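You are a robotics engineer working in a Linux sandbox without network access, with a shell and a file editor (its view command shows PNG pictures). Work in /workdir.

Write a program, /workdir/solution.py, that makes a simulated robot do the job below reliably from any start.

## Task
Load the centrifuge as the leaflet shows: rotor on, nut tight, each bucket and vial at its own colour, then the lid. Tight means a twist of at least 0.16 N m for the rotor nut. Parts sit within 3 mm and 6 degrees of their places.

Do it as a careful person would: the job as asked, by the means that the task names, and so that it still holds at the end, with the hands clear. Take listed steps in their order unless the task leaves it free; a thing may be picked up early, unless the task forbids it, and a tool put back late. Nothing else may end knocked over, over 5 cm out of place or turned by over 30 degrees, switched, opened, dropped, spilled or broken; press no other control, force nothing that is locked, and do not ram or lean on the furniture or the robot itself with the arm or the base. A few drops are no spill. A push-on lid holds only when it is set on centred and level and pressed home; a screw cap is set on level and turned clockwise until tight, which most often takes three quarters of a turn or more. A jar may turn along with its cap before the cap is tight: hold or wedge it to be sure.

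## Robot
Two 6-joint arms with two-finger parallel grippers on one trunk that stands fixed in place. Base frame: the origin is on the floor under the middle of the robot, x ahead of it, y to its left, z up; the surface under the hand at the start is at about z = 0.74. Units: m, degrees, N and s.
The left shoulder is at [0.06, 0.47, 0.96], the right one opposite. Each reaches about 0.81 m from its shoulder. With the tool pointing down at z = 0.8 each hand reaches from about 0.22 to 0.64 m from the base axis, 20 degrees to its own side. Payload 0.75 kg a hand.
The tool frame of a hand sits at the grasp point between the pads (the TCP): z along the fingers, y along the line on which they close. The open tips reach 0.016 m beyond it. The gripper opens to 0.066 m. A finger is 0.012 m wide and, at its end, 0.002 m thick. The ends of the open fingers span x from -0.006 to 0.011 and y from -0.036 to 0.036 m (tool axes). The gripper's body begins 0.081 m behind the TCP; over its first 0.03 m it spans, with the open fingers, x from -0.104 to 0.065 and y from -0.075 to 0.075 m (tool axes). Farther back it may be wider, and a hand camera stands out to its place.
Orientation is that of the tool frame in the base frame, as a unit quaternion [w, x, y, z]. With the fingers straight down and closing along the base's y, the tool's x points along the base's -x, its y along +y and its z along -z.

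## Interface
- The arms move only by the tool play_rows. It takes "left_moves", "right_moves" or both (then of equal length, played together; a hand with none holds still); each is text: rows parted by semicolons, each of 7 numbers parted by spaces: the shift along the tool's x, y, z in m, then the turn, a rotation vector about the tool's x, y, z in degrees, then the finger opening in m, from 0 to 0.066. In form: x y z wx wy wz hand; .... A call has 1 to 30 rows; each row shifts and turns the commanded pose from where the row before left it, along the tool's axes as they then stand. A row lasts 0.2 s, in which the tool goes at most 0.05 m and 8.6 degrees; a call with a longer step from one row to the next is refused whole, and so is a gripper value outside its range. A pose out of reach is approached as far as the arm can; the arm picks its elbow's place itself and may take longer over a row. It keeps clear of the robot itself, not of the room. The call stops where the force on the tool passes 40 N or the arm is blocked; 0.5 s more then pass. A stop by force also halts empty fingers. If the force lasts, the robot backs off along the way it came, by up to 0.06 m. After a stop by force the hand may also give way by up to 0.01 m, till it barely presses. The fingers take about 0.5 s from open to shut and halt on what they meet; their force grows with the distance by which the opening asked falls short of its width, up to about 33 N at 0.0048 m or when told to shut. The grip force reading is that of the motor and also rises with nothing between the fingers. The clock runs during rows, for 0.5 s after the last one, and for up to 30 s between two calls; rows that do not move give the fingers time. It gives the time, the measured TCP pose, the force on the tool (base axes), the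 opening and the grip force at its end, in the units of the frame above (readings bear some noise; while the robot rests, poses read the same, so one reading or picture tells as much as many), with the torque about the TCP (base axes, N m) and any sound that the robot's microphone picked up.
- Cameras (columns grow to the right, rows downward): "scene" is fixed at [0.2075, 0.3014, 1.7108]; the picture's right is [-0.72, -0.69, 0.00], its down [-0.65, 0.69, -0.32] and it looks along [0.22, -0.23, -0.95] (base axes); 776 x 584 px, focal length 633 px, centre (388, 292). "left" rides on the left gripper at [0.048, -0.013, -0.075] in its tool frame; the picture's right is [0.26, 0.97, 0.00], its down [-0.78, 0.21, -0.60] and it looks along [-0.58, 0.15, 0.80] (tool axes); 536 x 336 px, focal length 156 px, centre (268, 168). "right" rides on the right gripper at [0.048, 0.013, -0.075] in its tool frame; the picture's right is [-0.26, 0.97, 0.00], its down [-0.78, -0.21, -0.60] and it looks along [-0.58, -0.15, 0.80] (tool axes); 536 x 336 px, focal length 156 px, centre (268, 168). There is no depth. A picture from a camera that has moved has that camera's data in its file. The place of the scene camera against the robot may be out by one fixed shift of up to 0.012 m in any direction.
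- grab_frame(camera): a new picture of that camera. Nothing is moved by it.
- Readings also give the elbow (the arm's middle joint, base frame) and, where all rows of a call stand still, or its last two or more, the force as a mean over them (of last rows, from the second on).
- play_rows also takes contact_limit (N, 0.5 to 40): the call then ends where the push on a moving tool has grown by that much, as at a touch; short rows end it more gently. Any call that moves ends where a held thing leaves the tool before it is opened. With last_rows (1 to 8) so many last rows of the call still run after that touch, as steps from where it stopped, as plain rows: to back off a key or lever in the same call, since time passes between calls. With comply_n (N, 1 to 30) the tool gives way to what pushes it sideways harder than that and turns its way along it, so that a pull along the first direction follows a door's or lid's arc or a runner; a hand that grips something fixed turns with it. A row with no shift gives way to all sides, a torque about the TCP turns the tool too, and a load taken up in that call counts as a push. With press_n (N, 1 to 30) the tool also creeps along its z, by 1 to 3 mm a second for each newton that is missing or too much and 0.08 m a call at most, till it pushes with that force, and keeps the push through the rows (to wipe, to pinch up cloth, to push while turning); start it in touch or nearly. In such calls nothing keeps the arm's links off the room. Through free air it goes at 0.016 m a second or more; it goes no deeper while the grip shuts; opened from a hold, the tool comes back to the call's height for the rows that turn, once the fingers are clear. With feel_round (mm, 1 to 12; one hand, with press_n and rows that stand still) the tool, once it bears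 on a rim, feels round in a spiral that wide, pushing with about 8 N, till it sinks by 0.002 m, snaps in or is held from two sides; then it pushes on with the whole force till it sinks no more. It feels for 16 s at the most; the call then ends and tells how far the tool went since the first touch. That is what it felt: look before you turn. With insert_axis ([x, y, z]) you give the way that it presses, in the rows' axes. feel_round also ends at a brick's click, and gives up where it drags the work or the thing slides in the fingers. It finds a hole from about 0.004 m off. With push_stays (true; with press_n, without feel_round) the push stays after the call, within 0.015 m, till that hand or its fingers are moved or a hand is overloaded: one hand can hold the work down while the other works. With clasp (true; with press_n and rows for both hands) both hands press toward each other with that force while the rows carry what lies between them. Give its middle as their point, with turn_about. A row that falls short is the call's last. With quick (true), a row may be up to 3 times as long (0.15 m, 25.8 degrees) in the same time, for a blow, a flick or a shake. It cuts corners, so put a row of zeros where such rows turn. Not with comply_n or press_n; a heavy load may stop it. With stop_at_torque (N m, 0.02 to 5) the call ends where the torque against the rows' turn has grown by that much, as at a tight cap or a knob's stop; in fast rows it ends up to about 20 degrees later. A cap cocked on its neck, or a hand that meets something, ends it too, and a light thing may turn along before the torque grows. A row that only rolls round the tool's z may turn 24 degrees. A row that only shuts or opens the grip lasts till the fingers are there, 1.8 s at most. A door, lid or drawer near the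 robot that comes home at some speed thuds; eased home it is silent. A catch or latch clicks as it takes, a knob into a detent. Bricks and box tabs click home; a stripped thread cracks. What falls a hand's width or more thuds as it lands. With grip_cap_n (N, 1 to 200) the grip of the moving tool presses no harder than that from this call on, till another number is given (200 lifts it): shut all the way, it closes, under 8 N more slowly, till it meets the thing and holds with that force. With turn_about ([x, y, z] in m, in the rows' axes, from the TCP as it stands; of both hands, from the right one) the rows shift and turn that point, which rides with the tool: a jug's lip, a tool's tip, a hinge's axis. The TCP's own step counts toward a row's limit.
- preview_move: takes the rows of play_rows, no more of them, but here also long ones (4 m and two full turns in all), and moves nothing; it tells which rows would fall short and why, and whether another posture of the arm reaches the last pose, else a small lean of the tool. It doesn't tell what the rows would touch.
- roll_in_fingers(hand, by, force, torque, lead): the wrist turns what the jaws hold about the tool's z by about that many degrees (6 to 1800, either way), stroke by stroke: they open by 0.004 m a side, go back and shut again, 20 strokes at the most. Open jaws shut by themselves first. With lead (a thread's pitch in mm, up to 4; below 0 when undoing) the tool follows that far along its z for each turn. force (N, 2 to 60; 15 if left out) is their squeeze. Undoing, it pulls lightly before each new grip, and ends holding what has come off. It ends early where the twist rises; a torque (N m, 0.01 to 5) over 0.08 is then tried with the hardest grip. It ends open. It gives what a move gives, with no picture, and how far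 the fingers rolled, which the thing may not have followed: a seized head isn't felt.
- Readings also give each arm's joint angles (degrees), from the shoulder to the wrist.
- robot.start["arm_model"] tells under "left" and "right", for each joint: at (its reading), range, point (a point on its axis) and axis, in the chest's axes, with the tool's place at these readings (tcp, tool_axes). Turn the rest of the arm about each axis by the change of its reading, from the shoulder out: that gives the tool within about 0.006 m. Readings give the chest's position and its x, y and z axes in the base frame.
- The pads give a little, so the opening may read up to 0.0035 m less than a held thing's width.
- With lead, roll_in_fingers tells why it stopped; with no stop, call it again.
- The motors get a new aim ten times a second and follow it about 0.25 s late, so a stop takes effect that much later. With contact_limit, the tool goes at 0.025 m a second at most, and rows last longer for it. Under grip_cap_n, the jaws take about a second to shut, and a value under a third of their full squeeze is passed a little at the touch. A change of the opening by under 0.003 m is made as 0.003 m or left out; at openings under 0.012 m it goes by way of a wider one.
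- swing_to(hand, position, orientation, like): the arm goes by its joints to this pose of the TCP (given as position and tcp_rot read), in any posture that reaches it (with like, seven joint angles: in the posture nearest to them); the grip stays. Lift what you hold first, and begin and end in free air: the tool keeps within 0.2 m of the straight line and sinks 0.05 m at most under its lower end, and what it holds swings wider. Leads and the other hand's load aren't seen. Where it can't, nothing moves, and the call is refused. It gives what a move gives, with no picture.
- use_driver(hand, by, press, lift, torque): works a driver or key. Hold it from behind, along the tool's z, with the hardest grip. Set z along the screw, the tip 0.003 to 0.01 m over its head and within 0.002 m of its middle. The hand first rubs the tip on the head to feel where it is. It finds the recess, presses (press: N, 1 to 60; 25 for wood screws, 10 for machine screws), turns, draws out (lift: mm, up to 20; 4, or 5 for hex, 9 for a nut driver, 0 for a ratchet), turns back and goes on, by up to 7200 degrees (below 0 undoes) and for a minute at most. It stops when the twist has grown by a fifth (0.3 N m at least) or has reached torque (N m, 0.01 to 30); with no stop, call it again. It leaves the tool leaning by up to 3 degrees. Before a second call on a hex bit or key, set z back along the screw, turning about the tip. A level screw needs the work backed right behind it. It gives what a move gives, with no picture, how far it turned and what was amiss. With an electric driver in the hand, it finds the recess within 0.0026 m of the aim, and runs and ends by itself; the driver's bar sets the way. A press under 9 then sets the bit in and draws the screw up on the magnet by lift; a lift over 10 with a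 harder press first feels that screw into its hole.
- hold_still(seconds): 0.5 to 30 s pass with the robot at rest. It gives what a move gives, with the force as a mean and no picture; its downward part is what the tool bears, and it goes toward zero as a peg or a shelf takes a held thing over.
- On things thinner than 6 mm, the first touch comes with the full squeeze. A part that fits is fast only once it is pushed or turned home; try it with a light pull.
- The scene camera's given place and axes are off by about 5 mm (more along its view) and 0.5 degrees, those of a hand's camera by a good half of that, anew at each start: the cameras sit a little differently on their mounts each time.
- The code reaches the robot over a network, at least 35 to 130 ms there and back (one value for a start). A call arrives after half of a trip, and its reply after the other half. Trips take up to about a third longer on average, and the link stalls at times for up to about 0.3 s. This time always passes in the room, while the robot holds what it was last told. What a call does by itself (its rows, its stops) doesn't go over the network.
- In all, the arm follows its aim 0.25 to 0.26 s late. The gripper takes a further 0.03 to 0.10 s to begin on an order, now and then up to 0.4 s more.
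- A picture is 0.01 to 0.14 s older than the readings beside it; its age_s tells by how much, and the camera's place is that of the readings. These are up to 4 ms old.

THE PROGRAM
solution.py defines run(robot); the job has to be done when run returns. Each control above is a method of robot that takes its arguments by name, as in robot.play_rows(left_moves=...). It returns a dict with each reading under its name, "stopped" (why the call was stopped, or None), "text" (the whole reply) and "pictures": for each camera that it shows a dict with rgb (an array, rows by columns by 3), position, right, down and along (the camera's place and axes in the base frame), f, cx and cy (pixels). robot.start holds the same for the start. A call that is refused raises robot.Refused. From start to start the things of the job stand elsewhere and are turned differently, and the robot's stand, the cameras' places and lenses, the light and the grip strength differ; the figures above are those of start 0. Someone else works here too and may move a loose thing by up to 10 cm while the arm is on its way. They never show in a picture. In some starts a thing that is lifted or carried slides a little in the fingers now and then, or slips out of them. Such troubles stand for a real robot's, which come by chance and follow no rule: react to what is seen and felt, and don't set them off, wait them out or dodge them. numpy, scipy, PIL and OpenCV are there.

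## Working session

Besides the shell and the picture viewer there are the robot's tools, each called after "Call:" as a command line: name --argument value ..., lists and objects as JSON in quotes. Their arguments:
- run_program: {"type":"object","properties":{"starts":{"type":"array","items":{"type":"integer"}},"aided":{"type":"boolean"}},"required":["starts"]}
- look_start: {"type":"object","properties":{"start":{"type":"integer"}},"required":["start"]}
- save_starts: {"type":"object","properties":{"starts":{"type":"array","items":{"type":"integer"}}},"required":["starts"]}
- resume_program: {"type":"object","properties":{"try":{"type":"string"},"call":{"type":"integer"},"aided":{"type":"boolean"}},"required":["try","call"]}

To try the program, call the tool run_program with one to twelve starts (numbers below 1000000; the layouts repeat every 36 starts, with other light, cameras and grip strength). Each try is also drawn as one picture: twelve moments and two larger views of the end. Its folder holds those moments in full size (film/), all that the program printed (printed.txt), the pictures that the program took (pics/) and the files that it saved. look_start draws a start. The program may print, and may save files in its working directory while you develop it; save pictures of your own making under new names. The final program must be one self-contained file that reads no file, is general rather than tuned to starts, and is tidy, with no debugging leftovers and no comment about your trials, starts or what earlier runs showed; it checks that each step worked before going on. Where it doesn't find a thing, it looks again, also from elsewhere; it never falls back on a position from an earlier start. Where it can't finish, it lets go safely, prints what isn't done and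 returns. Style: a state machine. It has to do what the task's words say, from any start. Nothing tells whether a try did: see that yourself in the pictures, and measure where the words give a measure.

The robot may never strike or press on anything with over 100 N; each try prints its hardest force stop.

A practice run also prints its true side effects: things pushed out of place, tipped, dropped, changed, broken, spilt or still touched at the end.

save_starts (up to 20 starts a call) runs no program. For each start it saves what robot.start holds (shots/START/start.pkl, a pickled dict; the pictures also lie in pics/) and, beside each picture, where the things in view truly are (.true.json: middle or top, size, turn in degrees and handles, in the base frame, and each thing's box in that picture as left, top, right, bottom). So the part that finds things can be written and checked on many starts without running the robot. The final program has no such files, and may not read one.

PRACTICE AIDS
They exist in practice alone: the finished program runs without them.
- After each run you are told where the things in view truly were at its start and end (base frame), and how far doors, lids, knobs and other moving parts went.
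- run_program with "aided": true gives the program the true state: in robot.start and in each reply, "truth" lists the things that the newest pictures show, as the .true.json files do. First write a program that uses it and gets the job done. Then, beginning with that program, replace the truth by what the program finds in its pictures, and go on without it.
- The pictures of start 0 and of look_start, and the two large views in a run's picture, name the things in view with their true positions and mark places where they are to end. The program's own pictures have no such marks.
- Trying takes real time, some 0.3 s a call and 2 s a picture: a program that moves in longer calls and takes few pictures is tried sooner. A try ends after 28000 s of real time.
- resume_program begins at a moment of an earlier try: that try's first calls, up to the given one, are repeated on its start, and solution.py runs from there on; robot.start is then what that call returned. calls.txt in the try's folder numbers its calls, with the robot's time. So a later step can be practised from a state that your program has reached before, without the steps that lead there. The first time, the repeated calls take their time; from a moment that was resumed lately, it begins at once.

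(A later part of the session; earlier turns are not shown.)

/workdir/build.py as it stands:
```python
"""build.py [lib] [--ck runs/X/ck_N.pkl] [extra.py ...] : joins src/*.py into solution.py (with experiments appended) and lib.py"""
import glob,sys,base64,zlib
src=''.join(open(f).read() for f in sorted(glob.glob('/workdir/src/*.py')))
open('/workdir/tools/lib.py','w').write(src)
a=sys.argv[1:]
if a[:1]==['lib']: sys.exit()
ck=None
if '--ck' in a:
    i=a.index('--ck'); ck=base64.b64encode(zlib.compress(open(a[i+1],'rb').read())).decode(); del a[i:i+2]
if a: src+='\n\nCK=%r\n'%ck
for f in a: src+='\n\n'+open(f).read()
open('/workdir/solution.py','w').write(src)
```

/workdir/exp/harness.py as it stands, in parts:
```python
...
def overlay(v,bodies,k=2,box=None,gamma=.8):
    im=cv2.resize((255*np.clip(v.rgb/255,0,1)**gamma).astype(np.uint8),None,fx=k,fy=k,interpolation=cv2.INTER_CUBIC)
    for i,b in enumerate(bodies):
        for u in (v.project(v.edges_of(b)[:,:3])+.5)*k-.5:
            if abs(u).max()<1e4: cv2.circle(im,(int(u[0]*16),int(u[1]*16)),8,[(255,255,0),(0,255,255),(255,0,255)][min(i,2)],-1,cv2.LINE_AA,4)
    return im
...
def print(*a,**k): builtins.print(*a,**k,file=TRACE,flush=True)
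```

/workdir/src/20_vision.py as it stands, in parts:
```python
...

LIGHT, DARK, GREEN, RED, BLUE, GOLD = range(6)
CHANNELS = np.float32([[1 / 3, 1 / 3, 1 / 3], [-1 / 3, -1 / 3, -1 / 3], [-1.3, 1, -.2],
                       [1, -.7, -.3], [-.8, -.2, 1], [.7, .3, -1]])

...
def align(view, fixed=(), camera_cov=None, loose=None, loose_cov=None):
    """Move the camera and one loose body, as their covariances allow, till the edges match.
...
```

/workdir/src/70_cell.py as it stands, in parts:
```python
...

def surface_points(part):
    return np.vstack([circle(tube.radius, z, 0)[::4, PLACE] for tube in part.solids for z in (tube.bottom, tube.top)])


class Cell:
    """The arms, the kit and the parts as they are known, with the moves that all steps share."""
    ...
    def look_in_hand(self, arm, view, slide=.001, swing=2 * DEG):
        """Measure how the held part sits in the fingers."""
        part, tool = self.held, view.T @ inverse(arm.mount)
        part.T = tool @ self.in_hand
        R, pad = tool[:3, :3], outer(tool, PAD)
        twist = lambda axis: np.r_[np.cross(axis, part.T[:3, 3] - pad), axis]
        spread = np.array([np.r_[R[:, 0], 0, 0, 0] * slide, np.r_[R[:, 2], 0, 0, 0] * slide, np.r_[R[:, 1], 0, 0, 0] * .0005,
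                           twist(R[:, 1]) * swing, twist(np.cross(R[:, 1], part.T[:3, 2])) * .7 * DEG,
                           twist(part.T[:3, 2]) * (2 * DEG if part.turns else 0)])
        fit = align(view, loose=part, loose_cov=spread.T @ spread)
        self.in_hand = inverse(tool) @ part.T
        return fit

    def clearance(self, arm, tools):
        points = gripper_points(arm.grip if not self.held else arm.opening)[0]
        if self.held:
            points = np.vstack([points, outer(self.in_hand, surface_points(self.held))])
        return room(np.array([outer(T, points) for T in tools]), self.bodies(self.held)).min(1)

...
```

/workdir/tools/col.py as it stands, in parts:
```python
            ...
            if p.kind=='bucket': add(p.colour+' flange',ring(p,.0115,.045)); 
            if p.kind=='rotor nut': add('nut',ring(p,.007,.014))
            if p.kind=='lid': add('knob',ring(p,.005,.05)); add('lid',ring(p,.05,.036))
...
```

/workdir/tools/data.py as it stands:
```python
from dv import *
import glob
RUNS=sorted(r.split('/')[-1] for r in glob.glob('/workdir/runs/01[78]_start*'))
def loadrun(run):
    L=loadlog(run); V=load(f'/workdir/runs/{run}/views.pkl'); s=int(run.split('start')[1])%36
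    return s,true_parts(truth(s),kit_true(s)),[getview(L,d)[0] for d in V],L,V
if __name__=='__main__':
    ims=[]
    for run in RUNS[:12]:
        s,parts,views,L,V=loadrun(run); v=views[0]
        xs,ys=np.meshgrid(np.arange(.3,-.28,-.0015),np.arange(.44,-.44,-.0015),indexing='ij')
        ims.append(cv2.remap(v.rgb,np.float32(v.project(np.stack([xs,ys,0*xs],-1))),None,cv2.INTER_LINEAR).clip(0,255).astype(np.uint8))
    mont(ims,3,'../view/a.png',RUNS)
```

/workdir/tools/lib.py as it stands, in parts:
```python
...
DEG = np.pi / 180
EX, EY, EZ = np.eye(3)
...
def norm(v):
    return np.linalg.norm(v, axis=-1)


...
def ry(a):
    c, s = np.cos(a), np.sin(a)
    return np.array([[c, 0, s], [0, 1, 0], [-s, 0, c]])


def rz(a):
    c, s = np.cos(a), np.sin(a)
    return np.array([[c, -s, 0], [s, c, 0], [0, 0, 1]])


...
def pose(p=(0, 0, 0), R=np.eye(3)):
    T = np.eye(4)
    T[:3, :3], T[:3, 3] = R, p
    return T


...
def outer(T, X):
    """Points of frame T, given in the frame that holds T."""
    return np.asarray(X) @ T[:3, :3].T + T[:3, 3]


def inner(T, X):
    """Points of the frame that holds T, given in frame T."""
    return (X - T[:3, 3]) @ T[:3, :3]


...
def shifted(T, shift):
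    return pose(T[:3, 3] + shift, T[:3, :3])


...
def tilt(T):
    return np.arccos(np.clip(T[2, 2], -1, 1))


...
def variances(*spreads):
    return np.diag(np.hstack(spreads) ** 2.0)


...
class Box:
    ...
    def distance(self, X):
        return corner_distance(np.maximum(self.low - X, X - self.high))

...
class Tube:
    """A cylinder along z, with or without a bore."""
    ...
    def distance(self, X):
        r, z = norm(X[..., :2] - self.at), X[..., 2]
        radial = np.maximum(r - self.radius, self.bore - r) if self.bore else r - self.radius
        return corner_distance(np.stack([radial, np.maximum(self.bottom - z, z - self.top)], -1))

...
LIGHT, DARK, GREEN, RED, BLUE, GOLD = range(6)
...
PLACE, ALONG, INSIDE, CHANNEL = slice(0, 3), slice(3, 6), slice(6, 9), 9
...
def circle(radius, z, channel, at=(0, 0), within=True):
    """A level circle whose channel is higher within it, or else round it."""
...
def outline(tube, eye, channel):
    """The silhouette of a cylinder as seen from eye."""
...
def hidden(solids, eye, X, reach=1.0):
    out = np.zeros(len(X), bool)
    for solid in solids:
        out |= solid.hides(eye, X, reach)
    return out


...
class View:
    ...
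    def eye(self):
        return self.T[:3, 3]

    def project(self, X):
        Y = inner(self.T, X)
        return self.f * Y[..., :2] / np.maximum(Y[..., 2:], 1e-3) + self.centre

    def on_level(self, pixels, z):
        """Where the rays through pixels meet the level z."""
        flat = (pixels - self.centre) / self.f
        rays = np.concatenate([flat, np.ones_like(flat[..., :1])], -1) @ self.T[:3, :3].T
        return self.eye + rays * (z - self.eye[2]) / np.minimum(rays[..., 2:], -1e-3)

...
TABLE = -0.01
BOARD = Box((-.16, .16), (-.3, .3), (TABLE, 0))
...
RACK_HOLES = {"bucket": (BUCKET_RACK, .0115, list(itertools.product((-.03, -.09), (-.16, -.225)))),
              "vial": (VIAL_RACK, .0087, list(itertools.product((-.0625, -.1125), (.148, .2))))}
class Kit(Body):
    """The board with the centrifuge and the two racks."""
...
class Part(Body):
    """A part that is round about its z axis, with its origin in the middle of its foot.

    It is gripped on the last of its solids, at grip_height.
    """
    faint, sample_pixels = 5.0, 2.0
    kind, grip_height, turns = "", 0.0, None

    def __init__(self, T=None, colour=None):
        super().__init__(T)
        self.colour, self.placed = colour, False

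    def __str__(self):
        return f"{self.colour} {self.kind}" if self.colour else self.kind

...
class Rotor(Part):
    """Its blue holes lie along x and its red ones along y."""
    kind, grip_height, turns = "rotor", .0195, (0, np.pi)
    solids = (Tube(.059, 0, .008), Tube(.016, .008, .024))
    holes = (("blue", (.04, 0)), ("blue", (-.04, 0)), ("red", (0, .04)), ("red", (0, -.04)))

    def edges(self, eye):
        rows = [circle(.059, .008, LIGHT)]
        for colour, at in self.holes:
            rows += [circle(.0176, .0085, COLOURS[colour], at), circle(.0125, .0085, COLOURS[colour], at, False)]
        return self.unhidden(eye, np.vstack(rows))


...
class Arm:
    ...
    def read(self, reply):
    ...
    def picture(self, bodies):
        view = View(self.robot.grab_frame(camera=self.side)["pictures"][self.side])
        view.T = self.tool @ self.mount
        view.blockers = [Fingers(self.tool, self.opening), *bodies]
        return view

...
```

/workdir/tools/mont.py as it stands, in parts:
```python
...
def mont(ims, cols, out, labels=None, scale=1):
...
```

```bash
cd /workdir && cat > src/40_parts.py <<'E'


# ---------------------------------------------------------------- the loose parts

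COLOURS = {"red": RED, "blue": BLUE}
PAINTS = (RED, BLUE, GOLD, DARK)


def rings(tube, count=20):
    a = np.arange(count) * 2 * np.pi / count
    return np.array([(*(tube.at + tube.radius * np.array([c, s])), z)
                     for z in (tube.bottom, tube.top) for c, s in zip(np.cos(a), np.sin(a))])


class Part(Body):
    """A part that is round about its z axis, with its origin in the middle of its foot.

    It is gripped on the last of its solids, at grip_height. It can rest on a level top
    at each of its tilts. Its patches of colour are (paint, strength, points round them).
    """
    faint, sample_pixels = 5.0, 2.0
    kind, grip_height, tilts, keyed = "", 0.0, (0,), False

    def __init__(self, T=None, colour=None):
        super().__init__(T)
        self.colour, self.placed, self.flat, self.detail = colour, False, True, 0.0
        self.height, self.width = self.solids[-1].top, 2 * self.solids[-1].radius
        self.radius = max(tube.radius for tube in self.solids)
        self.points = np.vstack([rings(tube) for tube in self.solids])

    def __str__(self):
        return f"{self.colour} {self.kind}" if self.colour else self.kind

    @property
    def middle(self):
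        return outer(self.T, EZ * self.height / 2)

    @property
    def grip_point(self):
        return outer(self.T, EZ * self.grip_height)

    def silhouette(self, eye, tubes, channel):
        groups = []
        for tube in tubes:
            rows = outline(tube, eye, channel)
            others = [Tube(t.radius, t.bottom, t.top) for t in tubes if t is not tube]
            groups.append(rows[~hidden(others, eye, rows[:, PLACE], np.inf)])
        return np.vstack(groups)


class Rotor(Part):
    """Its blue holes lie along x and its red ones along y."""
    kind, grip_height, keyed = "rotor", .0195, True
    solids = (Tube(.059, 0, .008), Tube(.016, .008, .024))
    holes = (("blue", (.04, 0)), ("blue", (-.04, 0)), ("red", (0, .04)), ("red", (0, -.04)))

    def patches(self):
        return [(COLOURS[colour], strength, rings(Tube(radius, .008, .0085, at=at)))
                for colour, at in self.holes for radius, strength in ((.0176, .7), (.0118, 0))]

    def edges(self, eye):
        rows = [circle(.059, .008, LIGHT)]
        for colour, at in self.holes:
            rows += [circle(.0176, .0085, COLOURS[colour], at), circle(.0125, .0085, COLOURS[colour], at, False)]
        rows = np.vstack(rows)
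        return rows[~hidden(self.solids, eye, rows[:, PLACE])]


class Nut(Part):
    kind, grip_height, tilts = "rotor nut", .0115, (0, 49 * DEG, 90 * DEG)
    solids = (Tube(.0085, 0, .005), Tube(.0126, .005, .016))

    def patches(self):
        return [(GOLD, 1, rings(tube)) for tube in self.solids]

    def edges(self, eye):
        rows = [self.silhouette(eye, self.solids, GOLD)]
        if eye[2] > self.height + .2 * norm(eye[:2]):
            rim = circle(.0124, self.height, LIGHT)
            rows += [rim[((eye - rim[:, PLACE]) * rim[:, INSIDE]).sum(1) < 0], circle(.0028, self.height, DARK)]
        return np.vstack(rows)


class Bucket(Part):
    kind, grip_height, tilts = "bucket", .043, (0, 83 * DEG)
    solids = (Tube(.0107, .002, .0355), Tube(.0145, .0355, .0465))

    def patches(self):
        return [(COLOURS[self.colour], 1, rings(tube)) for tube in self.solids]

    def edges(self, eye):
        rows = [self.silhouette(eye, self.solids, COLOURS[self.colour])]
        return np.vstack(rows + [circle(.0086, self.height, DARK)] * int(eye[2] > self.height + .2 * norm(eye[:2])))


class Vial(Part):
    kind, grip_height, tilts = "vial", .055, (0, 88 * DEG)
    solids = (Tube(.0078, 0, .0485), Tube(.0088, .0485, .0605))
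    liquid = Tube(.007, .0035, .0265)

    def patches(self):
        return [(COLOURS[self.colour], strength, rings(tube)) for tube, strength in ((self.liquid, .35), (self.solids[1], 1))]

    def edges(self, eye):
        return self.silhouette(eye, (self.liquid, self.solids[1]), COLOURS[self.colour])


class Lid(Part):
    """It is clear but for its knob."""
    kind, grip_height = "lid", .049
    solids = (Tube(.086, 0, .036), Tube(.0128, .036, .0567))

    def hides(self, eye, X):
        return self.solids[1].hides(inner(self.T, eye), inner(self.T, X), 1.0)

    def patches(self):
        return [(DARK, 1, rings(self.solids[1]))]

    def edges(self, eye):
        return outline(self.solids[1], eye, DARK)


# ---------------------------------------------------------------- finding parts

SEARCHED = Box((-.27, .27), (-.42, .42), (-1, 1))
SORTS = {RED: [(Rotor, None), (Bucket, "red"), (Vial, "red")], BLUE: [(Rotor, None), (Bucket, "blue"), (Vial, "blue")],
         GOLD: [(Nut, None)], DARK: [(Lid, None)]}


def paint_maps(view):
    """How surely each pixel shows each of the PAINTS, from 0 to 1."""
    r, g, b = np.moveaxis(np.log(view.rgb + 8), 2, 0)
    size = int(view.f * .045 / max(view.eye[2] - .04, .08)) | 1
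    red = (np.minimum(r - g, r - b) - np.maximum(g - b - .15, 0) - .1) / .45
    blue = (np.minimum(b - g, b - r) - .1) / .28
    gold = (g - b - 3 * np.maximum(abs(r - g - .14) - .2, 0) - .25) / .45
    dark = (cv2.morphologyEx(g, cv2.MORPH_CLOSE, np.ones((size, size))) - g - 2 * np.maximum(abs(b - r - .12) - .2, 0) - .1) / .25
    return np.clip(np.dstack([red, blue, gold, dark]), 0, 1)


def painted(view, T, patches, corner, shape):
    """The paint maps that patches at pose T would give, in a window of the picture."""
    layers = np.zeros((len(PAINTS), *shape), np.uint8)
    for paint, strength, points in patches:
        hull = cv2.convexHull(np.int32(np.clip(view.project(outer(T, points)) - corner, -2000, 2000) * 16))
        cv2.fillConvexPoly(layers[PAINTS.index(paint)], hull, 255 * strength, cv2.LINE_8, 4)
    return np.float32(np.moveaxis(layers, 0, 2)) / 255


def rests(part):
    """The poses in which a part can rest at the origin, on the board or on the table."""
    for level, angle in itertools.product((0, TABLE), part.tilts):
        count = 16 if angle else 12 if part.keyed else 1
        for k in range(count):
            R = rz(k * (2 if angle else 1) * np.pi / count) @ ry(angle)
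            yield pose(EZ * (level - (part.points @ R[2]).min()), R)


def rack_hole(part):
    """The place of the rack's hole that the part stands in, or None."""
    _, _, holes = RACK_HOLES.get(part.kind, (0, 0, ()))
    return next((at for at in holes if norm(part.T[:2, 3] - at) < .007 and tilt(part.T) < .3 and part.T[2, 3] > TABLE / 2), None)


def plausible(part, kit):
    """Whether the part could truly rest where it is put."""
    if SEARCHED.distance(part.middle) > 0:
        return False
    X = outer(part.T, part.points)
    if rack_hole(part):
        return True
    if min(solid.distance(np.vstack([X, part.middle])).min() for solid in kit.solids[1:]) < -.005:
        return False
    beyond_board = BOARD.distance(part.middle * [1, 1, 0])
    if X[:, 2].min() > TABLE / 2:
        return beyond_board < .004 + .2 * part.radius
    return beyond_board > 0


class Search:
    """Explains the coloured blobs of a view as parts, one after the other."""

    def __init__(self, view, kit, known):
        self.view, self.kit, self.maps = view, kit, paint_maps(view)
        self.blockers = [body for body in view.blockers if isinstance(body, Fingers)] + list(known)
        for part in known:
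            self.erase(part)

    def erase(self, part):
        cover = painted(self.view, part.T, part.patches(), 0, self.maps.shape[:2])
        self.maps[cv2.dilate(cover, np.ones((5, 5))) > 0] = 0

    def open_view(self, corner, shape, level):
        """Which pixels of a window see down to a level."""
        pixels = corner + np.moveaxis(np.mgrid[:shape[0]:2, :shape[1]:2][::-1], 0, 2) + .5
        X = self.view.on_level(pixels, level).reshape(-1, 3)
        seen = ~np.any([body.hides(self.view.eye, X) for body in (self.kit, *self.blockers)], 0)
        seen = seen.reshape(pixels.shape[:2]) & (pixels > 0).all(2) & (pixels < self.view.size - 1).all(2)
        return np.float32(seen.repeat(2, 0).repeat(2, 1)[:shape[0], :shape[1], None])

    def window(self, corner, shape):
        shift = np.float32([[1, 0, -corner[0]], [0, 1, -corner[1]]])
        return cv2.warpAffine(self.maps, shift, shape[::-1], flags=cv2.INTER_NEAREST)

    def guesses(self, pixel, sort, colour):
        """Ways in which a part of one sort could show at a pixel, as (gain, match, part)."""
        view, model = self.view, sort(None, colour)
        patches = model.patches()
        centre = np.mean([points.mean(0) for _, _, points in patches], 0)
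        scale = view.f / max(inner(view.T, view.on_level(pixel, .03))[2], .05) * (1 + norm(pixel - view.centre) / view.f / 2)
        size = max(norm(points - centre).max() for _, _, points in patches)
        half, shift = int(min(size * scale + 3, 110)), int(min(size * scale + 2, 90))
        corner, shape = np.int32(pixel) - half - shift, (2 * (half + shift),) * 2
        seen, maps = self.open_view(corner, shape, min(centre[2], .012) if sort is not Lid else centre[2]), self.window(corner, shape)
        seen = np.maximum(seen, maps.max(2, keepdims=True) > .5) if sort is not Lid else seen
        maps, out = maps * seen, []
        for T in rests(model):
            level = outer(T, centre)[2]
            for anchor in range(2):
                at = pixel if anchor == 0 else pixel + np.array(np.unravel_index(np.argmax(gain), gain.shape))[::-1] - shift
                T = shifted(T, view.on_level(at, level) - outer(T, centre))
                if anchor == 0:
                    cover = painted(view, T, patches, corner + shift, (2 * half,) * 2)
                    gain = 2 * cv2.matchTemplate(maps, cover, cv2.TM_CCORR) - cv2.matchTemplate(
                        seen, (cover ** 2).sum(2), cv2.TM_CCORR)
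            cover = painted(view, T, patches, corner, shape)
            expected = (seen * cover ** 2).sum()
            gain = 2 * (maps * cover).sum() - expected
            if expected > .3 * (cover ** 2).sum() and gain > max(.3 * expected, 12):
                part = sort(T, colour)
                part.detail = expected / (cover ** 2).sum() * view.f / norm(part.middle - view.eye)
                if plausible(part, self.kit):
                    out.append((gain, gain / expected, part))
        return out

    def blobs(self, paint):
        count, _, stats, centres = cv2.connectedComponentsWithStats(np.uint8(self.maps[..., PAINTS.index(paint)] > .55))
        order = 1 + np.argsort(-stats[1:, cv2.CC_STAT_AREA])
        return [centres[k] for k in order if stats[k, cv2.CC_STAT_AREA] >= 14
                and SEARCHED.distance(self.view.on_level(centres[k], .02)) < .03]

    def find(self, paints=PAINTS):
        found, tried = [], []
        for paint in paints:
            while True:
                pixel = next((p for p in self.blobs(paint) if all(norm(p - q) > 1 for q in tried)), None)
                if pixel is None:
                    break
                tried.append(pixel)
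                guesses = sorted((g for sort in SORTS[paint] for g in self.guesses(pixel, *sort)), key=lambda g: -g[0])
                if guesses:
                    found.append(guesses)
                    self.erase(guesses[0][2])
        return found
E
python - <<'E'
s=open('/workdir/src/70_cell.py').read()
s=s.replace('''def surface_points(part):
    return np.vstack([circle(tube.radius, z, 0)[::4, PLACE] for tube in part.solids for z in (tube.bottom, tube.top)])


''','').replace('surface_points(self.held)','self.held.points').replace('part.turns','part.keyed')
open('/workdir/src/70_cell.py','w').write(s)
E
python build.py lib; cd tools; cat > det.py <<'E'
from data import *
def tr(parts):
    for p in parts: p.c=p.middle
    return parts
tot=0
for run in (RUNS if len(sys.argv)<2 else [r for r in RUNS if r[-3:] in sys.argv[1:]]):
    s,parts,views,L,V=loadrun(run); kit=Kit()
    for vi,v in enumerate(views[:1]):
        t=time.time(); F=Search(v,kit,[]).find(); t=time.time()-t; used=set(); msg=[]; errs=[]
        for G in F:
            g,m,p=G[0]; c=[q for q in parts if str(q)==str(p) and norm(q.middle-p.middle)<.02]
            if not c: msg.append('FALSE %s g%.0f m%.2f at %s'%(p,g,m,(p.middle*1000).round())); continue
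            q=c[0]; used.add(q); e=(p.middle-q.middle)*1000; errs.append(norm(e))
            if norm(e)>5 or abs(tilt(p.T)/DEG-q.info['tilt'])>15 or m<.5: msg.append('%s e%s tilt %.0f/%d m%.2f'%(p,e.round(),tilt(p.T)/DEG,q.info['tilt'],m))
        print(run[-3:],vi,'%.1fs'%t,'med %.1f'%np.median(errs),'miss',[str(q) for q in parts if q not in used],'; '.join(msg))
E
python det.py
```

```text
108 0 5.2s med 1.8 miss [] rotor nut e[1. 1. 5.] tilt 90/0 m0.72; FALSE lid g281 m0.94 at [  76. -323.   18.]; FALSE lid g317 m1.00 at [ 156. -368.   18.]; FALSE lid g321 m1.00 at [ 167. -402.   18.]; FALSE lid g91 m0.31 at [  52. -233.   28.]; FALSE lid g281 m1.00 at [-129. -187.   28.]; FALSE lid g258 m0.95 at [-268. -134.   18.]; FALSE lid g246 m0.90 at [-145.  164.   28.]; FALSE lid g304 m1.00 at [ 164. -335.   18.]; FALSE lid g275 m1.00 at [-129. -219.   28.]; FALSE lid g101 m0.32 at [  61. -397.   18.]; FALSE lid g212 m0.78 at [-269. -167.   18.]; FALSE lid g154 m0.53 at [-142. -246.   28.]; FALSE lid g179 m0.65 at [-264. -101.   18.]; FALSE lid g166 m0.55 at [ 113. -324.   18.]; FALSE lid g120 m0.42 at [ -99. -226.   28.]; FALSE lid g144 m0.50 at [  -4. -224.   28.]; FALSE lid g166 m0.58 at [ -61. -256.   28.]
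109 0 5.3s med 1.2 miss [] rotor nut e[-1.  2. -0.] tilt 90/90 m0.32; FALSE lid g418 m1.00 at [ 163. -362.   18.]; FALSE lid g403 m0.94 at [ 163. -395.   18.]; FALSE lid g140 m0.39 at [-264.  -68.   18.]; FALSE lid g280 m0.77 at [-130. -214.   28.]; FALSE lid g185 m0.43 at [  68. -406.   18.]; FALSE lid g189 m0.52 at [ -93. -221.   28.]; FALSE lid g295 m0.83 at [  -1. -187.   28.]; FALSE lid g206 m0.56 at [  -3. -215.   28.]; FALSE lid g346 m1.00 at [-124. -181.   28.]; FALSE lid g127 m0.35 at [  32. -186.   28.]; FALSE lid g205 m0.50 at [ 108. -339.   18.]
110 0 4.4s med 2.1 miss ['blue vial', 'blue vial'] FALSE blue vial g84 m0.74 at [-73. 241.   9.]; rotor nut e[1. 1. 2.] tilt 49/21 m0.70; FALSE lid g286 m1.00 at [ 169. -370.   18.]; FALSE lid g296 m0.99 at [ 168. -401.   18.]; FALSE lid g257 m1.00 at [-128. -202.   28.]; FALSE lid g206 m0.80 at [-123. -236.   28.]; FALSE lid g85 m0.31 at [  98. -241.   28.]; FALSE lid g97 m0.41 at [244. 348.  18.]; FALSE lid g97 m0.36 at [ -94. -225.   28.]; FALSE lid g101 m0.38 at [ -32. -226.   28.]; FALSE lid g212 m0.83 at [-142.  187.   28.]; FALSE lid g132 m0.51 at [-111.  215.   28.]
111 0 5.0s med 1.5 miss [] FALSE blue vial g84 m0.67 at [260. 408.  20.]; rotor nut e[-0. -1.  4.] tilt 49/0 m0.71; FALSE lid g279 m1.00 at [ 124. -413.   18.]; FALSE lid g249 m1.00 at [-128. -207.   28.]; FALSE lid g173 m0.70 at [-138. -238.   28.]; FALSE lid g108 m0.43 at [ -93. -227.   28.]; FALSE lid g204 m0.80 at [-103.  224.   28.]; FALSE lid g115 m0.46 at [-261. -159.   18.]; FALSE lid g191 m0.78 at [-125. -174.   28.]; FALSE lid g82 m0.33 at [-161. -210.   28.]; FALSE lid g110 m0.46 at [-163. -255.   18.]; FALSE lid g98 m0.40 at [-151. -296.   28.]; FALSE lid g119 m0.47 at [-139.  185.   28.]; FALSE lid g108 m0.40 at [  81. -356.   18.]
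112 0 7.6s med 1.0 miss ['rotor'] rotor nut e[-1. -0.  1.] tilt 90/48 m0.60; FALSE lid g245 m0.91 at [  97. -378.   18.]; FALSE lid g160 m0.60 at [  54. -353.   18.]; FALSE lid g184 m0.70 at [-137. -194.   28.]; FALSE lid g89 m0.34 at [ -78. -247.   28.]; lid e[-1. -1.  0.] tilt 0/0 m0.47; FALSE lid g119 m0.45 at [  99. -220.   28.]; FALSE lid g255 m0.97 at [-142.  189.   28.]; FALSE lid g139 m0.52 at [-161. -220.   28.]; FALSE lid g133 m0.49 at [-162. -264.   28.]
113 0 9.2s med 6.3 miss ['rotor', 'red vial', 'red vial', 'blue vial', 'blue vial', 'lid', 'rotor nut'] red bucket e[ 0.  8. -2.] tilt 0/0 m0.95; red bucket e[-1.  5. -2.] tilt 0/0 m0.50; FALSE red vial g100 m0.74 at [-133.  246.    9.]; FALSE red vial g77 m0.63 at [-45. 326.  -1.]; blue bucket e[ 0.  6. -2.] tilt 0/0 m0.87; blue bucket e[ 0.  6. -2.] tilt 0/0 m0.57; FALSE blue vial g84 m0.83 at [200. 342.  20.]; FALSE blue vial g76 m0.70 at [-151.  403.   -1.]; FALSE blue vial g76 m0.66 at [-44. 387.  -1.]; FALSE lid g882 m1.00 at [-129. -261.   28.]; FALSE lid g568 m0.58 at [-115. -302.   28.]; FALSE lid g885 m0.78 at [-133. -340.   18.]; FALSE lid g601 m0.97 at [  69. -193.   28.]; FALSE lid g133 m0.39 at [266.  34.  18.]; FALSE lid g525 m0.60 at [ 158. -333.   18.]
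114 0 5.9s med 2.0 miss [] rotor e[ 2.  1. -0.] tilt 0/0 m0.30; rotor nut e[-0. -3.  5.] tilt 90/0 m0.71; FALSE lid g378 m1.00 at [ 143. -387.   18.]; FALSE lid g395 m1.00 at [ 147. -419.   18.]; FALSE lid g125 m0.39 at [ -36. -229.   28.]; FALSE lid g195 m0.58 at [ 108. -248.   28.]; FALSE lid g144 m0.46 at [-138. -226.   28.]; FALSE lid g153 m0.49 at [-81. 218.  28.]; FALSE lid g170 m0.52 at [ 167. -204.   18.]; FALSE lid g194 m0.60 at [ -90. -251.   28.]; FALSE lid g209 m0.68 at [-121. -170.   28.]; FALSE lid g265 m0.85 at [-124. -200.   28.]; FALSE lid g112 m0.36 at [-106. -225.   28.]; FALSE lid g113 m0.32 at [  81. -353.   18.]
115 0 4.8s med 1.8 miss [] rotor e[-0.  0. -0.] tilt 0/0 m0.35; rotor nut e[-1.  0.  5.] tilt 90/0 m0.75; FALSE lid g291 m0.97 at [ 174. -390.   18.]; FALSE lid g145 m0.50 at [ 155. -346.   18.]; FALSE lid g282 m1.00 at [-132. -192.   28.]; FALSE lid g293 m1.00 at [-132. -225.   28.]; FALSE lid g130 m0.44 at [-115. -252.   28.]; FALSE lid g205 m0.72 at [  74. -240.   28.]; FALSE lid g231 m0.84 at [ 130. -190.   28.]; FALSE lid g89 m0.31 at [-165. -252.   18.]; FALSE lid g91 m0.31 at [-101. -219.   28.]; FALSE lid g212 m0.78 at [-142.  154.   28.]; FALSE lid g252 m0.90 at [-161.  180.   28.]; FALSE lid g90 m0.32 at [-165. -193.   18.]; FALSE lid g171 m0.61 at [-137. -165.   28.]; FALSE lid g207 m0.70 at [ 112. -335.   18.]; FALSE lid g218 m0.72 at [ 174. -419.   18.]; FALSE lid g270 m0.91 at [  71. -330.   18.]
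116 0 4.4s med 3.0 miss [] rotor e[ 1. -1. -0.] tilt 0/0 m0.47; rotor nut e[3. 2. 5.] tilt 90/0 m0.75; FALSE lid g213 m0.99 at [ 137. -339.   18.]; FALSE lid g108 m0.52 at [ 181. -373.   18.]; FALSE lid g181 m0.80 at [-127. -221.   28.]; FALSE lid g216 m0.95 at [ -67. -251.   28.]; FALSE lid g84 m0.38 at [ -34. -221.   28.]; FALSE lid g96 m0.44 at [  79. -208.   28.]; FALSE lid g83 m0.36 at [-168. -237.   28.]; FALSE lid g116 m0.50 at [-167. -172.   28.]; FALSE lid g83 m0.36 at [-132. -191.   28.]; FALSE lid g221 m0.89 at [-148.  189.   28.]; FALSE lid g143 m0.56 at [-103.  223.   28.]
117 0 5.2s med 2.6 miss [] blue bucket e[  6.  -9. -12.] tilt 0/0 m0.67; FALSE lid g269 m1.00 at [ 179. -388.   18.]; FALSE lid g281 m1.00 at [ 152. -348.   18.]; FALSE lid g173 m0.61 at [ 124. -362.   18.]; FALSE lid g174 m0.46 at [125. 287.  28.]; FALSE lid g200 m0.65 at [-119. -210.   28.]; FALSE lid g184 m0.61 at [ -70. -248.   28.]; FALSE lid g191 m0.61 at [-130. -248.   28.]; FALSE lid g129 m0.42 at [ -31. -247.   28.]; FALSE lid g128 m0.41 at [-158. -220.   28.]; FALSE lid g133 m0.43 at [-100. -247.   28.]; FALSE lid g212 m0.64 at [-141.  156.   28.]; FALSE lid g303 m0.91 at [-142.  192.   28.]; FALSE lid g166 m0.49 at [-95. 225.  28.]; FALSE lid g230 m0.54 at [222. 389.  18.]; FALSE lid g387 m0.87 at [259. 408.  18.]
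118 0 7.1s med 1.3 miss [] rotor nut e[-1. -1.  4.] tilt 49/0 m0.75; FALSE lid g426 m1.00 at [ 157. -352.   18.]; FALSE lid g160 m0.39 at [ 118. -328.   18.]; FALSE lid g440 m1.00 at [ 166. -385.   18.]; FALSE lid g452 m1.00 at [ 165. -418.   18.]; FALSE lid g136 m0.34 at [  75. -288.   28.]; FALSE lid g290 m0.78 at [ -83. -275.   28.]; FALSE lid g332 m0.96 at [-127. -230.   28.]; FALSE lid g236 m0.57 at [ 156. -327.   18.]; FALSE lid g187 m0.51 at [  53. -214.   28.]; FALSE lid g138 m0.32 at [  60. -396.   18.]; FALSE lid g305 m0.75 at [  78. -323.   18.]; FALSE lid g159 m0.41 at [ 128. -234.   28.]; FALSE lid g156 m0.44 at [ -30. -223.   28.]; FALSE lid g188 m0.54 at [ -95. -224.   28.]; FALSE lid g330 m0.94 at [-141.  183.   28.]; FALSE lid g187 m0.51 at [-142. -282.   28.]; FALSE lid g164 m0.49 at [-138. -204.   28.]
119 0 4.5s med 2.2 miss ['blue vial'] rotor nut e[-1. -1.  5.] tilt 90/0 m0.71; FALSE lid g303 m1.00 at [ 202. -356.   18.]; FALSE lid g295 m0.96 at [ 202. -388.   18.]; FALSE lid g234 m1.00 at [-128. -191.   28.]; FALSE lid g242 m1.00 at [-127. -223.   28.]; FALSE lid g133 m0.50 at [ 138. -228.   28.]; FALSE lid g108 m0.44 at [ -95. -226.   28.]; FALSE lid g94 m0.37 at [ -34. -224.   28.]; FALSE lid g122 m0.53 at [-136.  191.   28.]; FALSE lid g185 m0.65 at [ 132. -326.   18.]; FALSE lid g195 m0.60 at [ 201. -415.   18.]
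121 0 5.7s med 2.4 miss [] red bucket e[  3. -10. -12.] tilt 0/0 m0.78; FALSE lid g319 m1.00 at [ 141. -334.   18.]; FALSE lid g274 m0.86 at [ 161. -385.   18.]; FALSE lid g252 m0.79 at [ 114. -346.   18.]; FALSE lid g365 m0.97 at [-141.  177.   28.]; FALSE lid g276 m0.73 at [-157.  203.   28.]; FALSE lid g348 m0.86 at [-262.  137.   18.]; FALSE lid g332 m0.82 at [-264.  207.   18.]; FALSE lid g122 m0.32 at [-100.  226.   28.]; FALSE lid g205 m0.53 at [-250.  107.   18.]; FALSE lid g139 m0.36 at [-139.  149.   28.]; FALSE lid g271 m0.91 at [-152.  334.   18.]; FALSE lid g262 m0.67 at [-238.  193.   18.]; FALSE lid g101 m0.32 at [  70. -420.   18.]; lid e[-2.  1.  0.] tilt 0/0 m0.46; FALSE lid g268 m0.75 at [-119. -198.   28.]; FALSE lid g125 m0.40 at [  80. -356.   18.]; FALSE lid g351 m0.99 at [-121. -241.   28.]; FALSE lid g117 m0.32 at [-157. -203.   28.]; FALSE lid g227 m0.65 at [ -90. -246.   28.]; FALSE lid g187 m0.53 at [-151. -255.   28.]; FALSE lid g130 m0.38 at [ -60. -245.   28.]; FALSE lid g305 m0.65 at [258. 359.  18.]
123 0 7.3s med 2.0 miss ['rotor'] FALSE lid g420 m0.97 at [  99. -394.   18.]; FALSE lid g278 m0.66 at [ 114. -370.   18.]; FALSE lid g368 m0.92 at [  97. -341.   18.]; FALSE lid g127 m0.37 at [-255. -112.   18.]; FALSE lid g175 m0.47 at [  89. -255.   28.]; FALSE lid g318 m0.93 at [-140.  146.   28.]; FALSE lid g220 m0.57 at [  35. -333.   18.]; FALSE lid g119 m0.35 at [-252.  -80.   18.]; FALSE lid g216 m0.63 at [ -64. -254.   28.]; FALSE lid g261 m0.80 at [-129. -217.   28.]; FALSE lid g144 m0.37 at [  65. -332.   18.]; FALSE lid g205 m0.64 at [ -92. -225.   28.]
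127 0 5.9s med 2.5 miss [] red vial e[ 1. -2.  1.] tilt 88/88 m0.31; blue bucket e[  6.  -7. -12.] tilt 0/0 m0.67; rotor nut e[-1. -3.  4.] tilt 49/0 m0.76; FALSE lid g274 m1.00 at [ 116. -380.   18.]; FALSE lid g279 m1.00 at [  79. -339.   18.]; FALSE lid g277 m1.00 at [  42. -342.   18.]; FALSE lid g185 m0.68 at [ 116. -345.   18.]; FALSE lid g154 m0.78 at [-226.  420.   18.]; FALSE lid g107 m0.38 at [  13. -342.   18.]; FALSE lid g190 m0.66 at [-121. -217.   28.]; FALSE lid g133 m0.41 at [-56. 207.  28.]; FALSE lid g276 m0.88 at [-144.  191.   28.]; FALSE lid g160 m0.50 at [-115.  219.   28.]; FALSE lid g114 m0.39 at [-147. -233.   28.]; FALSE lid g107 m0.38 at [-131. -190.   28.]
131 0 9.0s med 1.3 miss [] rotor nut e[-0.  0.  5.] tilt 90/0 m0.78; FALSE lid g348 m0.99 at [ 118. -387.   18.]; FALSE lid g318 m0.91 at [  90. -344.   18.]; FALSE lid g141 m0.33 at [255. 359.  18.]; FALSE lid g365 m1.00 at [-125. -237.   28.]; FALSE lid g119 m0.34 at [ 266. -113.   18.]; FALSE lid g298 m0.84 at [263. -40.  18.]; FALSE lid g360 m1.00 at [-126. -198.   28.]; FALSE lid g282 m0.77 at [ -92. -250.   28.]; FALSE lid g157 m0.43 at [259. -71.  18.]; FALSE lid g144 m0.40 at [-159. -185.   28.]; FALSE lid g151 m0.39 at [250. 178.  18.]; FALSE lid g154 m0.42 at [248.  76.  18.]; FALSE lid g116 m0.32 at [-159. -234.   28.]; FALSE lid g121 m0.34 at [-162. -152.   18.]; FALSE lid g138 m0.34 at [125. 285.  28.]; FALSE lid g112 m0.32 at [ 236. -168.   18.]; FALSE lid g212 m0.61 at [ 227. -106.   18.]; FALSE lid g85 m0.61 at [-253.  331.   18.]; FALSE lid g317 m0.89 at [-142.  198.   28.]; FALSE lid g301 m0.87 at [-142.  148.   28.]; FALSE lid g258 m0.75 at [-156.  172.   28.]; FALSE lid g141 m0.39 at [-167.  213.   28.]; FALSE lid g141 m0.40 at [  61. -353.   18.]; FALSE lid g277 m0.68 at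 [262. 404.  18.]
132 0 6.7s med 1.8 miss [] rotor nut e[2. 2. 5.] tilt 90/0 m0.69; FALSE lid g445 m1.00 at [ 145. -390.   18.]; FALSE lid g250 m0.54 at [ 142. -413.   18.]; FALSE lid g294 m0.67 at [ 144. -365.   18.]; FALSE lid g226 m0.57 at [-244. -150.   18.]; FALSE lid g229 m0.59 at [-138.  210.   28.]; FALSE lid g364 m1.00 at [-123. -204.   28.]; FALSE lid g395 m0.97 at [-237. -271.   18.]; FALSE lid g333 m0.81 at [-269. -222.   18.]; FALSE lid g369 m0.95 at [-141.  149.   28.]; FALSE lid g382 m0.97 at [-245. -116.   18.]; FALSE lid g315 m0.86 at [-125. -233.   28.]; FALSE lid g288 m0.79 at [-121. -173.   28.]; FALSE lid g222 m0.56 at [-251.  -52.   18.]; FALSE lid g188 m0.44 at [-264. -284.   18.]; FALSE lid g206 m0.56 at [ -93. -226.   28.]; FALSE lid g183 m0.48 at [ -31. -225.   28.]; FALSE lid g188 m0.45 at [  71. -334.   18.]
134 0 8.1s med 2.4 miss ['rotor'] rotor nut e[1. 1. 4.] tilt 49/0 m0.76; FALSE lid g289 m1.00 at [-132. -196.   28.]; FALSE lid g100 m0.36 at [ 251. -173.   18.]; FALSE lid g216 m0.82 at [ 95. 261.  28.]; FALSE lid g292 m1.00 at [-130. -228.   28.]; FALSE lid g103 m0.35 at [ -96. -225.   28.]; FALSE lid g213 m0.74 at [  45. -222.   28.]; FALSE lid g240 m0.85 at [-129. -167.   28.]; FALSE lid g200 m0.68 at [  96. -230.   28.]; FALSE lid g121 m0.44 at [ 207. -169.   18.]; FALSE lid g120 m0.41 at [-167. -215.   28.]; FALSE lid g95 m0.65 at [-268. -391.   18.]; FALSE lid g86 m0.33 at [123. 253.  28.]; FALSE lid g202 m0.75 at [-142.  191.   28.]; FALSE lid g106 m0.37 at [-166. -184.   28.]; FALSE lid g137 m0.43 at [  58. -377.   18.]; FALSE lid g94 m0.33 at [-165. -256.   18.]; FALSE lid g117 m0.47 at [240. 319.  18.]; FALSE lid g124 m0.39 at [ 112. -418.   18.]
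135 0 6.6s med 2.5 miss ['red vial'] rotor nut e[-3. -2.  5.] tilt 90/0 m0.65; FALSE lid g271 m0.69 at [-247. -327.   18.]; FALSE lid g359 m0.97 at [-269. -247.   18.]; FALSE lid g344 m0.99 at [-120. -212.   28.]; FALSE lid g181 m0.56 at [268. 151.  18.]; FALSE lid g140 m0.46 at [236. 250.  18.]; FALSE lid g145 m0.38 at [-227. -310.   18.]; FALSE lid g218 m0.63 at [-121. -184.   28.]; FALSE lid g146 m0.43 at [-121. -237.   28.]; FALSE lid g159 m0.47 at [ -90. -228.   28.]; FALSE lid g155 m0.47 at [ -30. -227.   28.]; FALSE lid g121 m0.34 at [ 112. -185.   28.]; FALSE lid g109 m0.32 at [  55. -225.   28.]; FALSE lid g175 m0.55 at [-131.  182.   28.]; FALSE lid g157 m0.53 at [248. 339.  18.]; FALSE lid g127 m0.38 at [ -48. -256.   28.]; FALSE lid g228 m0.79 at [208. 397.  18.]; FALSE lid g103 m0.34 at [214. 311.  18.]
137 0 4.5s med 4.3 miss ['rotor', 'red vial', 'red vial', 'blue vial', 'blue vial', 'lid', 'rotor nut'] red bucket e[ 3.  4. -2.] tilt 0/0 m0.81; FALSE red vial g57 m0.64 at [-148.  181.    9.]; FALSE red vial g49 m0.71 at [-55. 227.   9.]; blue bucket e[  6.  11. -10.] tilt 83/0 m0.69; FALSE blue vial g41 m0.55 at [-47. 244.   9.]; FALSE blue vial g24 m0.40 at [-76. 358.  -1.]; FALSE lid g124 m0.55 at [  59. -243.   28.]; FALSE lid g144 m0.77 at [-250.  165.   18.]; FALSE lid g53 m0.33 at [-247.  332.   18.]; FALSE lid g188 m0.79 at [  86. -305.   28.]; FALSE lid g201 m0.80 at [-137. -271.   28.]; FALSE lid g208 m0.86 at [-138. -209.   28.]; FALSE lid g152 m1.00 at [ 90. 258.  28.]; FALSE lid g117 m0.49 at [  51. -303.   18.]; FALSE lid g82 m0.34 at [  15. -274.   28.]; FALSE lid g110 m0.65 at [-113.  203.   28.]; FALSE lid g129 m1.00 at [140. 373.  18.]; FALSE lid g183 m0.94 at [ 252. -186.   18.]; FALSE lid g128 m0.80 at [-40. 197.  28.]; FALSE lid g55 m0.33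 at [-77. 209.  28.]
141 0 7.1s med 2.8 miss ['rotor'] red vial e[-1. -8.  1.] tilt 88/88 m0.39; rotor nut e[-1.  0.  4.] tilt 49/0 m0.70; FALSE lid g309 m1.00 at [ 113. -406.   18.]; FALSE lid g196 m0.68 at [ -57. -256.   28.]; FALSE lid g155 m0.55 at [  49. -223.   28.]; FALSE lid g93 m0.35 at [-112.  208.   28.]; FALSE lid g257 m0.93 at [-127. -225.   28.]; FALSE lid g165 m0.59 at [-119. -254.   28.]; FALSE lid g222 m0.80 at [-139. -196.   28.]; FALSE lid g93 m0.34 at [-163. -216.   18.]; FALSE lid g93 m0.37 at [-39. 195.  28.]; FALSE lid g132 m0.56 at [248. 326.  18.]; FALSE lid g98 m0.32 at [  60. -359.   18.]; FALSE lid g129 m0.46 at [  97. -231.   28.]; FALSE lid g144 m0.52 at [-164. -169.   28.]; FALSE lid g89 m0.32 at [ -96. -225.   28.]
143 0 5.9s med 2.0 miss [] red bucket e[  3.  -4. -12.] tilt 0/0 m0.82; rotor nut e[-0.  1.  3.] tilt 90/20 m0.81; FALSE lid g330 m1.00 at [ 175. -364.   18.]; FALSE lid g278 m0.85 at [ 168. -398.   18.]; FALSE lid g315 m1.00 at [-125. -214.   28.]; FALSE lid g120 m0.38 at [-158. -191.   28.]; FALSE lid g306 m1.00 at [-126. -174.   28.]; FALSE lid g132 m0.41 at [262. 174.  18.]; FALSE lid g112 m0.36 at [ -93. -222.   28.]; FALSE lid g145 m0.44 at [ 139. -311.   28.]; FALSE lid g172 m0.44 at [-226.  412.   18.]
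```

```bash
cd /workdir && python - <<'E'
s=open('/workdir/src/20_vision.py').read()
s=s.replace("LIGHT, DARK, GREEN, RED, BLUE, GOLD = range(6)","LIGHT, DARK, GREEN, RED, BLUE, GOLD, GLASS = range(7)").replace("[.7, .3, -1]])","[.7, .3, -1], [0, -2, 2]])")
open('/workdir/src/20_vision.py','w').write(s)
s=open('/workdir/src/40_parts.py').read()
s=s.replace("return outline(self.solids[1], eye, DARK)","return np.vstack([outline(self.solids[1], eye, DARK), outline(self.solids[0], eye, GLASS)])")
open('/workdir/src/40_parts.py','w').write(s)
E
python build.py lib; cd tools; cat > lidfit.py <<'E'
from data import *
ims=[]
for run in RUNS[:8]:
    s,parts,views,L,V=loadrun(run); q=[p for p in parts if p.kind=='lid'][0]
    for v in (views[0],views[2]):
        v.blockers=[b for b in v.blockers if not isinstance(b,Lid)]
        p=Lid(q.T); f=align(v,loose=p,loose_cov=variances([.004,.004,.002],[.05,.05,0]))
        print(run[-3:],f.hits[1],f.samples[1],'tilt %.1f/%d'%(tilt(p.T)/DEG,q.info['tilt']),((p.middle-q.middle)*1000).round(1),(np.sqrt(np.diag(f.cov))[6:11]*[1000,1000,1000,57,57]).round(1))
        c=v.project(q.middle); ims.append(overlay(v,[p],2,(c[0]-110,c[1]-100,c[0]+110,c[1]+100)))
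mont(ims[:12],4,'../view/a.png')
E
python lidfit.py
```

```text
108 133 178 tilt 7.1/6 [ 1.3 -0.5 -1.3] [0.7 0.8 1.7 0.6 0.6]
108 105 116 tilt 6.5/6 [ 2.  -0.1 -1.6] [0.4 0.3 0.5 0.5 0.6]
109 138 152 tilt 0.5/0 [ 0.9 -0.3 -0.8] [0.5 0.6 1.4 0.5 0.6]
109 138 139 tilt 0.4/0 [ 0.1 -0.5 -0.5] [0.2 0.2 0.3 0.3 0.3]
110 138 170 tilt 7.3/6 [ 0.8  0.9 -2.4] [0.6 0.8 1.7 0.5 0.6]
110 135 174 tilt 6.2/6 [ 1.2  0.1 -1.3] [0.3 0.2 0.3 0.4 0.3]
111 132 160 tilt 1.2/0 [-0.4  0.1 -0.4] [0.6 0.8 1.7 0.6 0.7]
111 114 123 tilt 0.4/0 [-0.2  0.  -0.7] [0.4 0.2 0.5 0.3 0.4]
112 125 158 tilt 1.4/0 [ 0.2  0.4 -1.2] [0.7 0.5 1.6 0.6 0.6]
112 117 127 tilt 0.4/0 [ 0.4 -0.7 -1.3] [0.4 0.2 0.5 0.3 0.4]
113 41 52 tilt 3.2/5 [0.8 1.1 0.5] [1.3 3.2 1.2 0.6 0.9]
113 128 157 tilt 5.6/5 [ 3.1 -1.9 -1.8] [0.4 0.2 0.4 0.4 0.4]
114 116 121 tilt 0.8/0 [-1.4  0.4 -1.1] [0.5 1.  1.6 0.5 0.5]
114 126 129 tilt 0.9/0 [-0.8 -0.1 -0.9] [0.3 0.2 0.4 0.3 0.3]
115 114 115 tilt 0.3/0 [-0.6  0.3 -0.2] [0.9 0.7 1.6 0.5 0.6]
115 127 160 tilt 0.9/0 [-0.   0.3 -0.5] [0.3 0.2 0.4 0.4 0.4]
```

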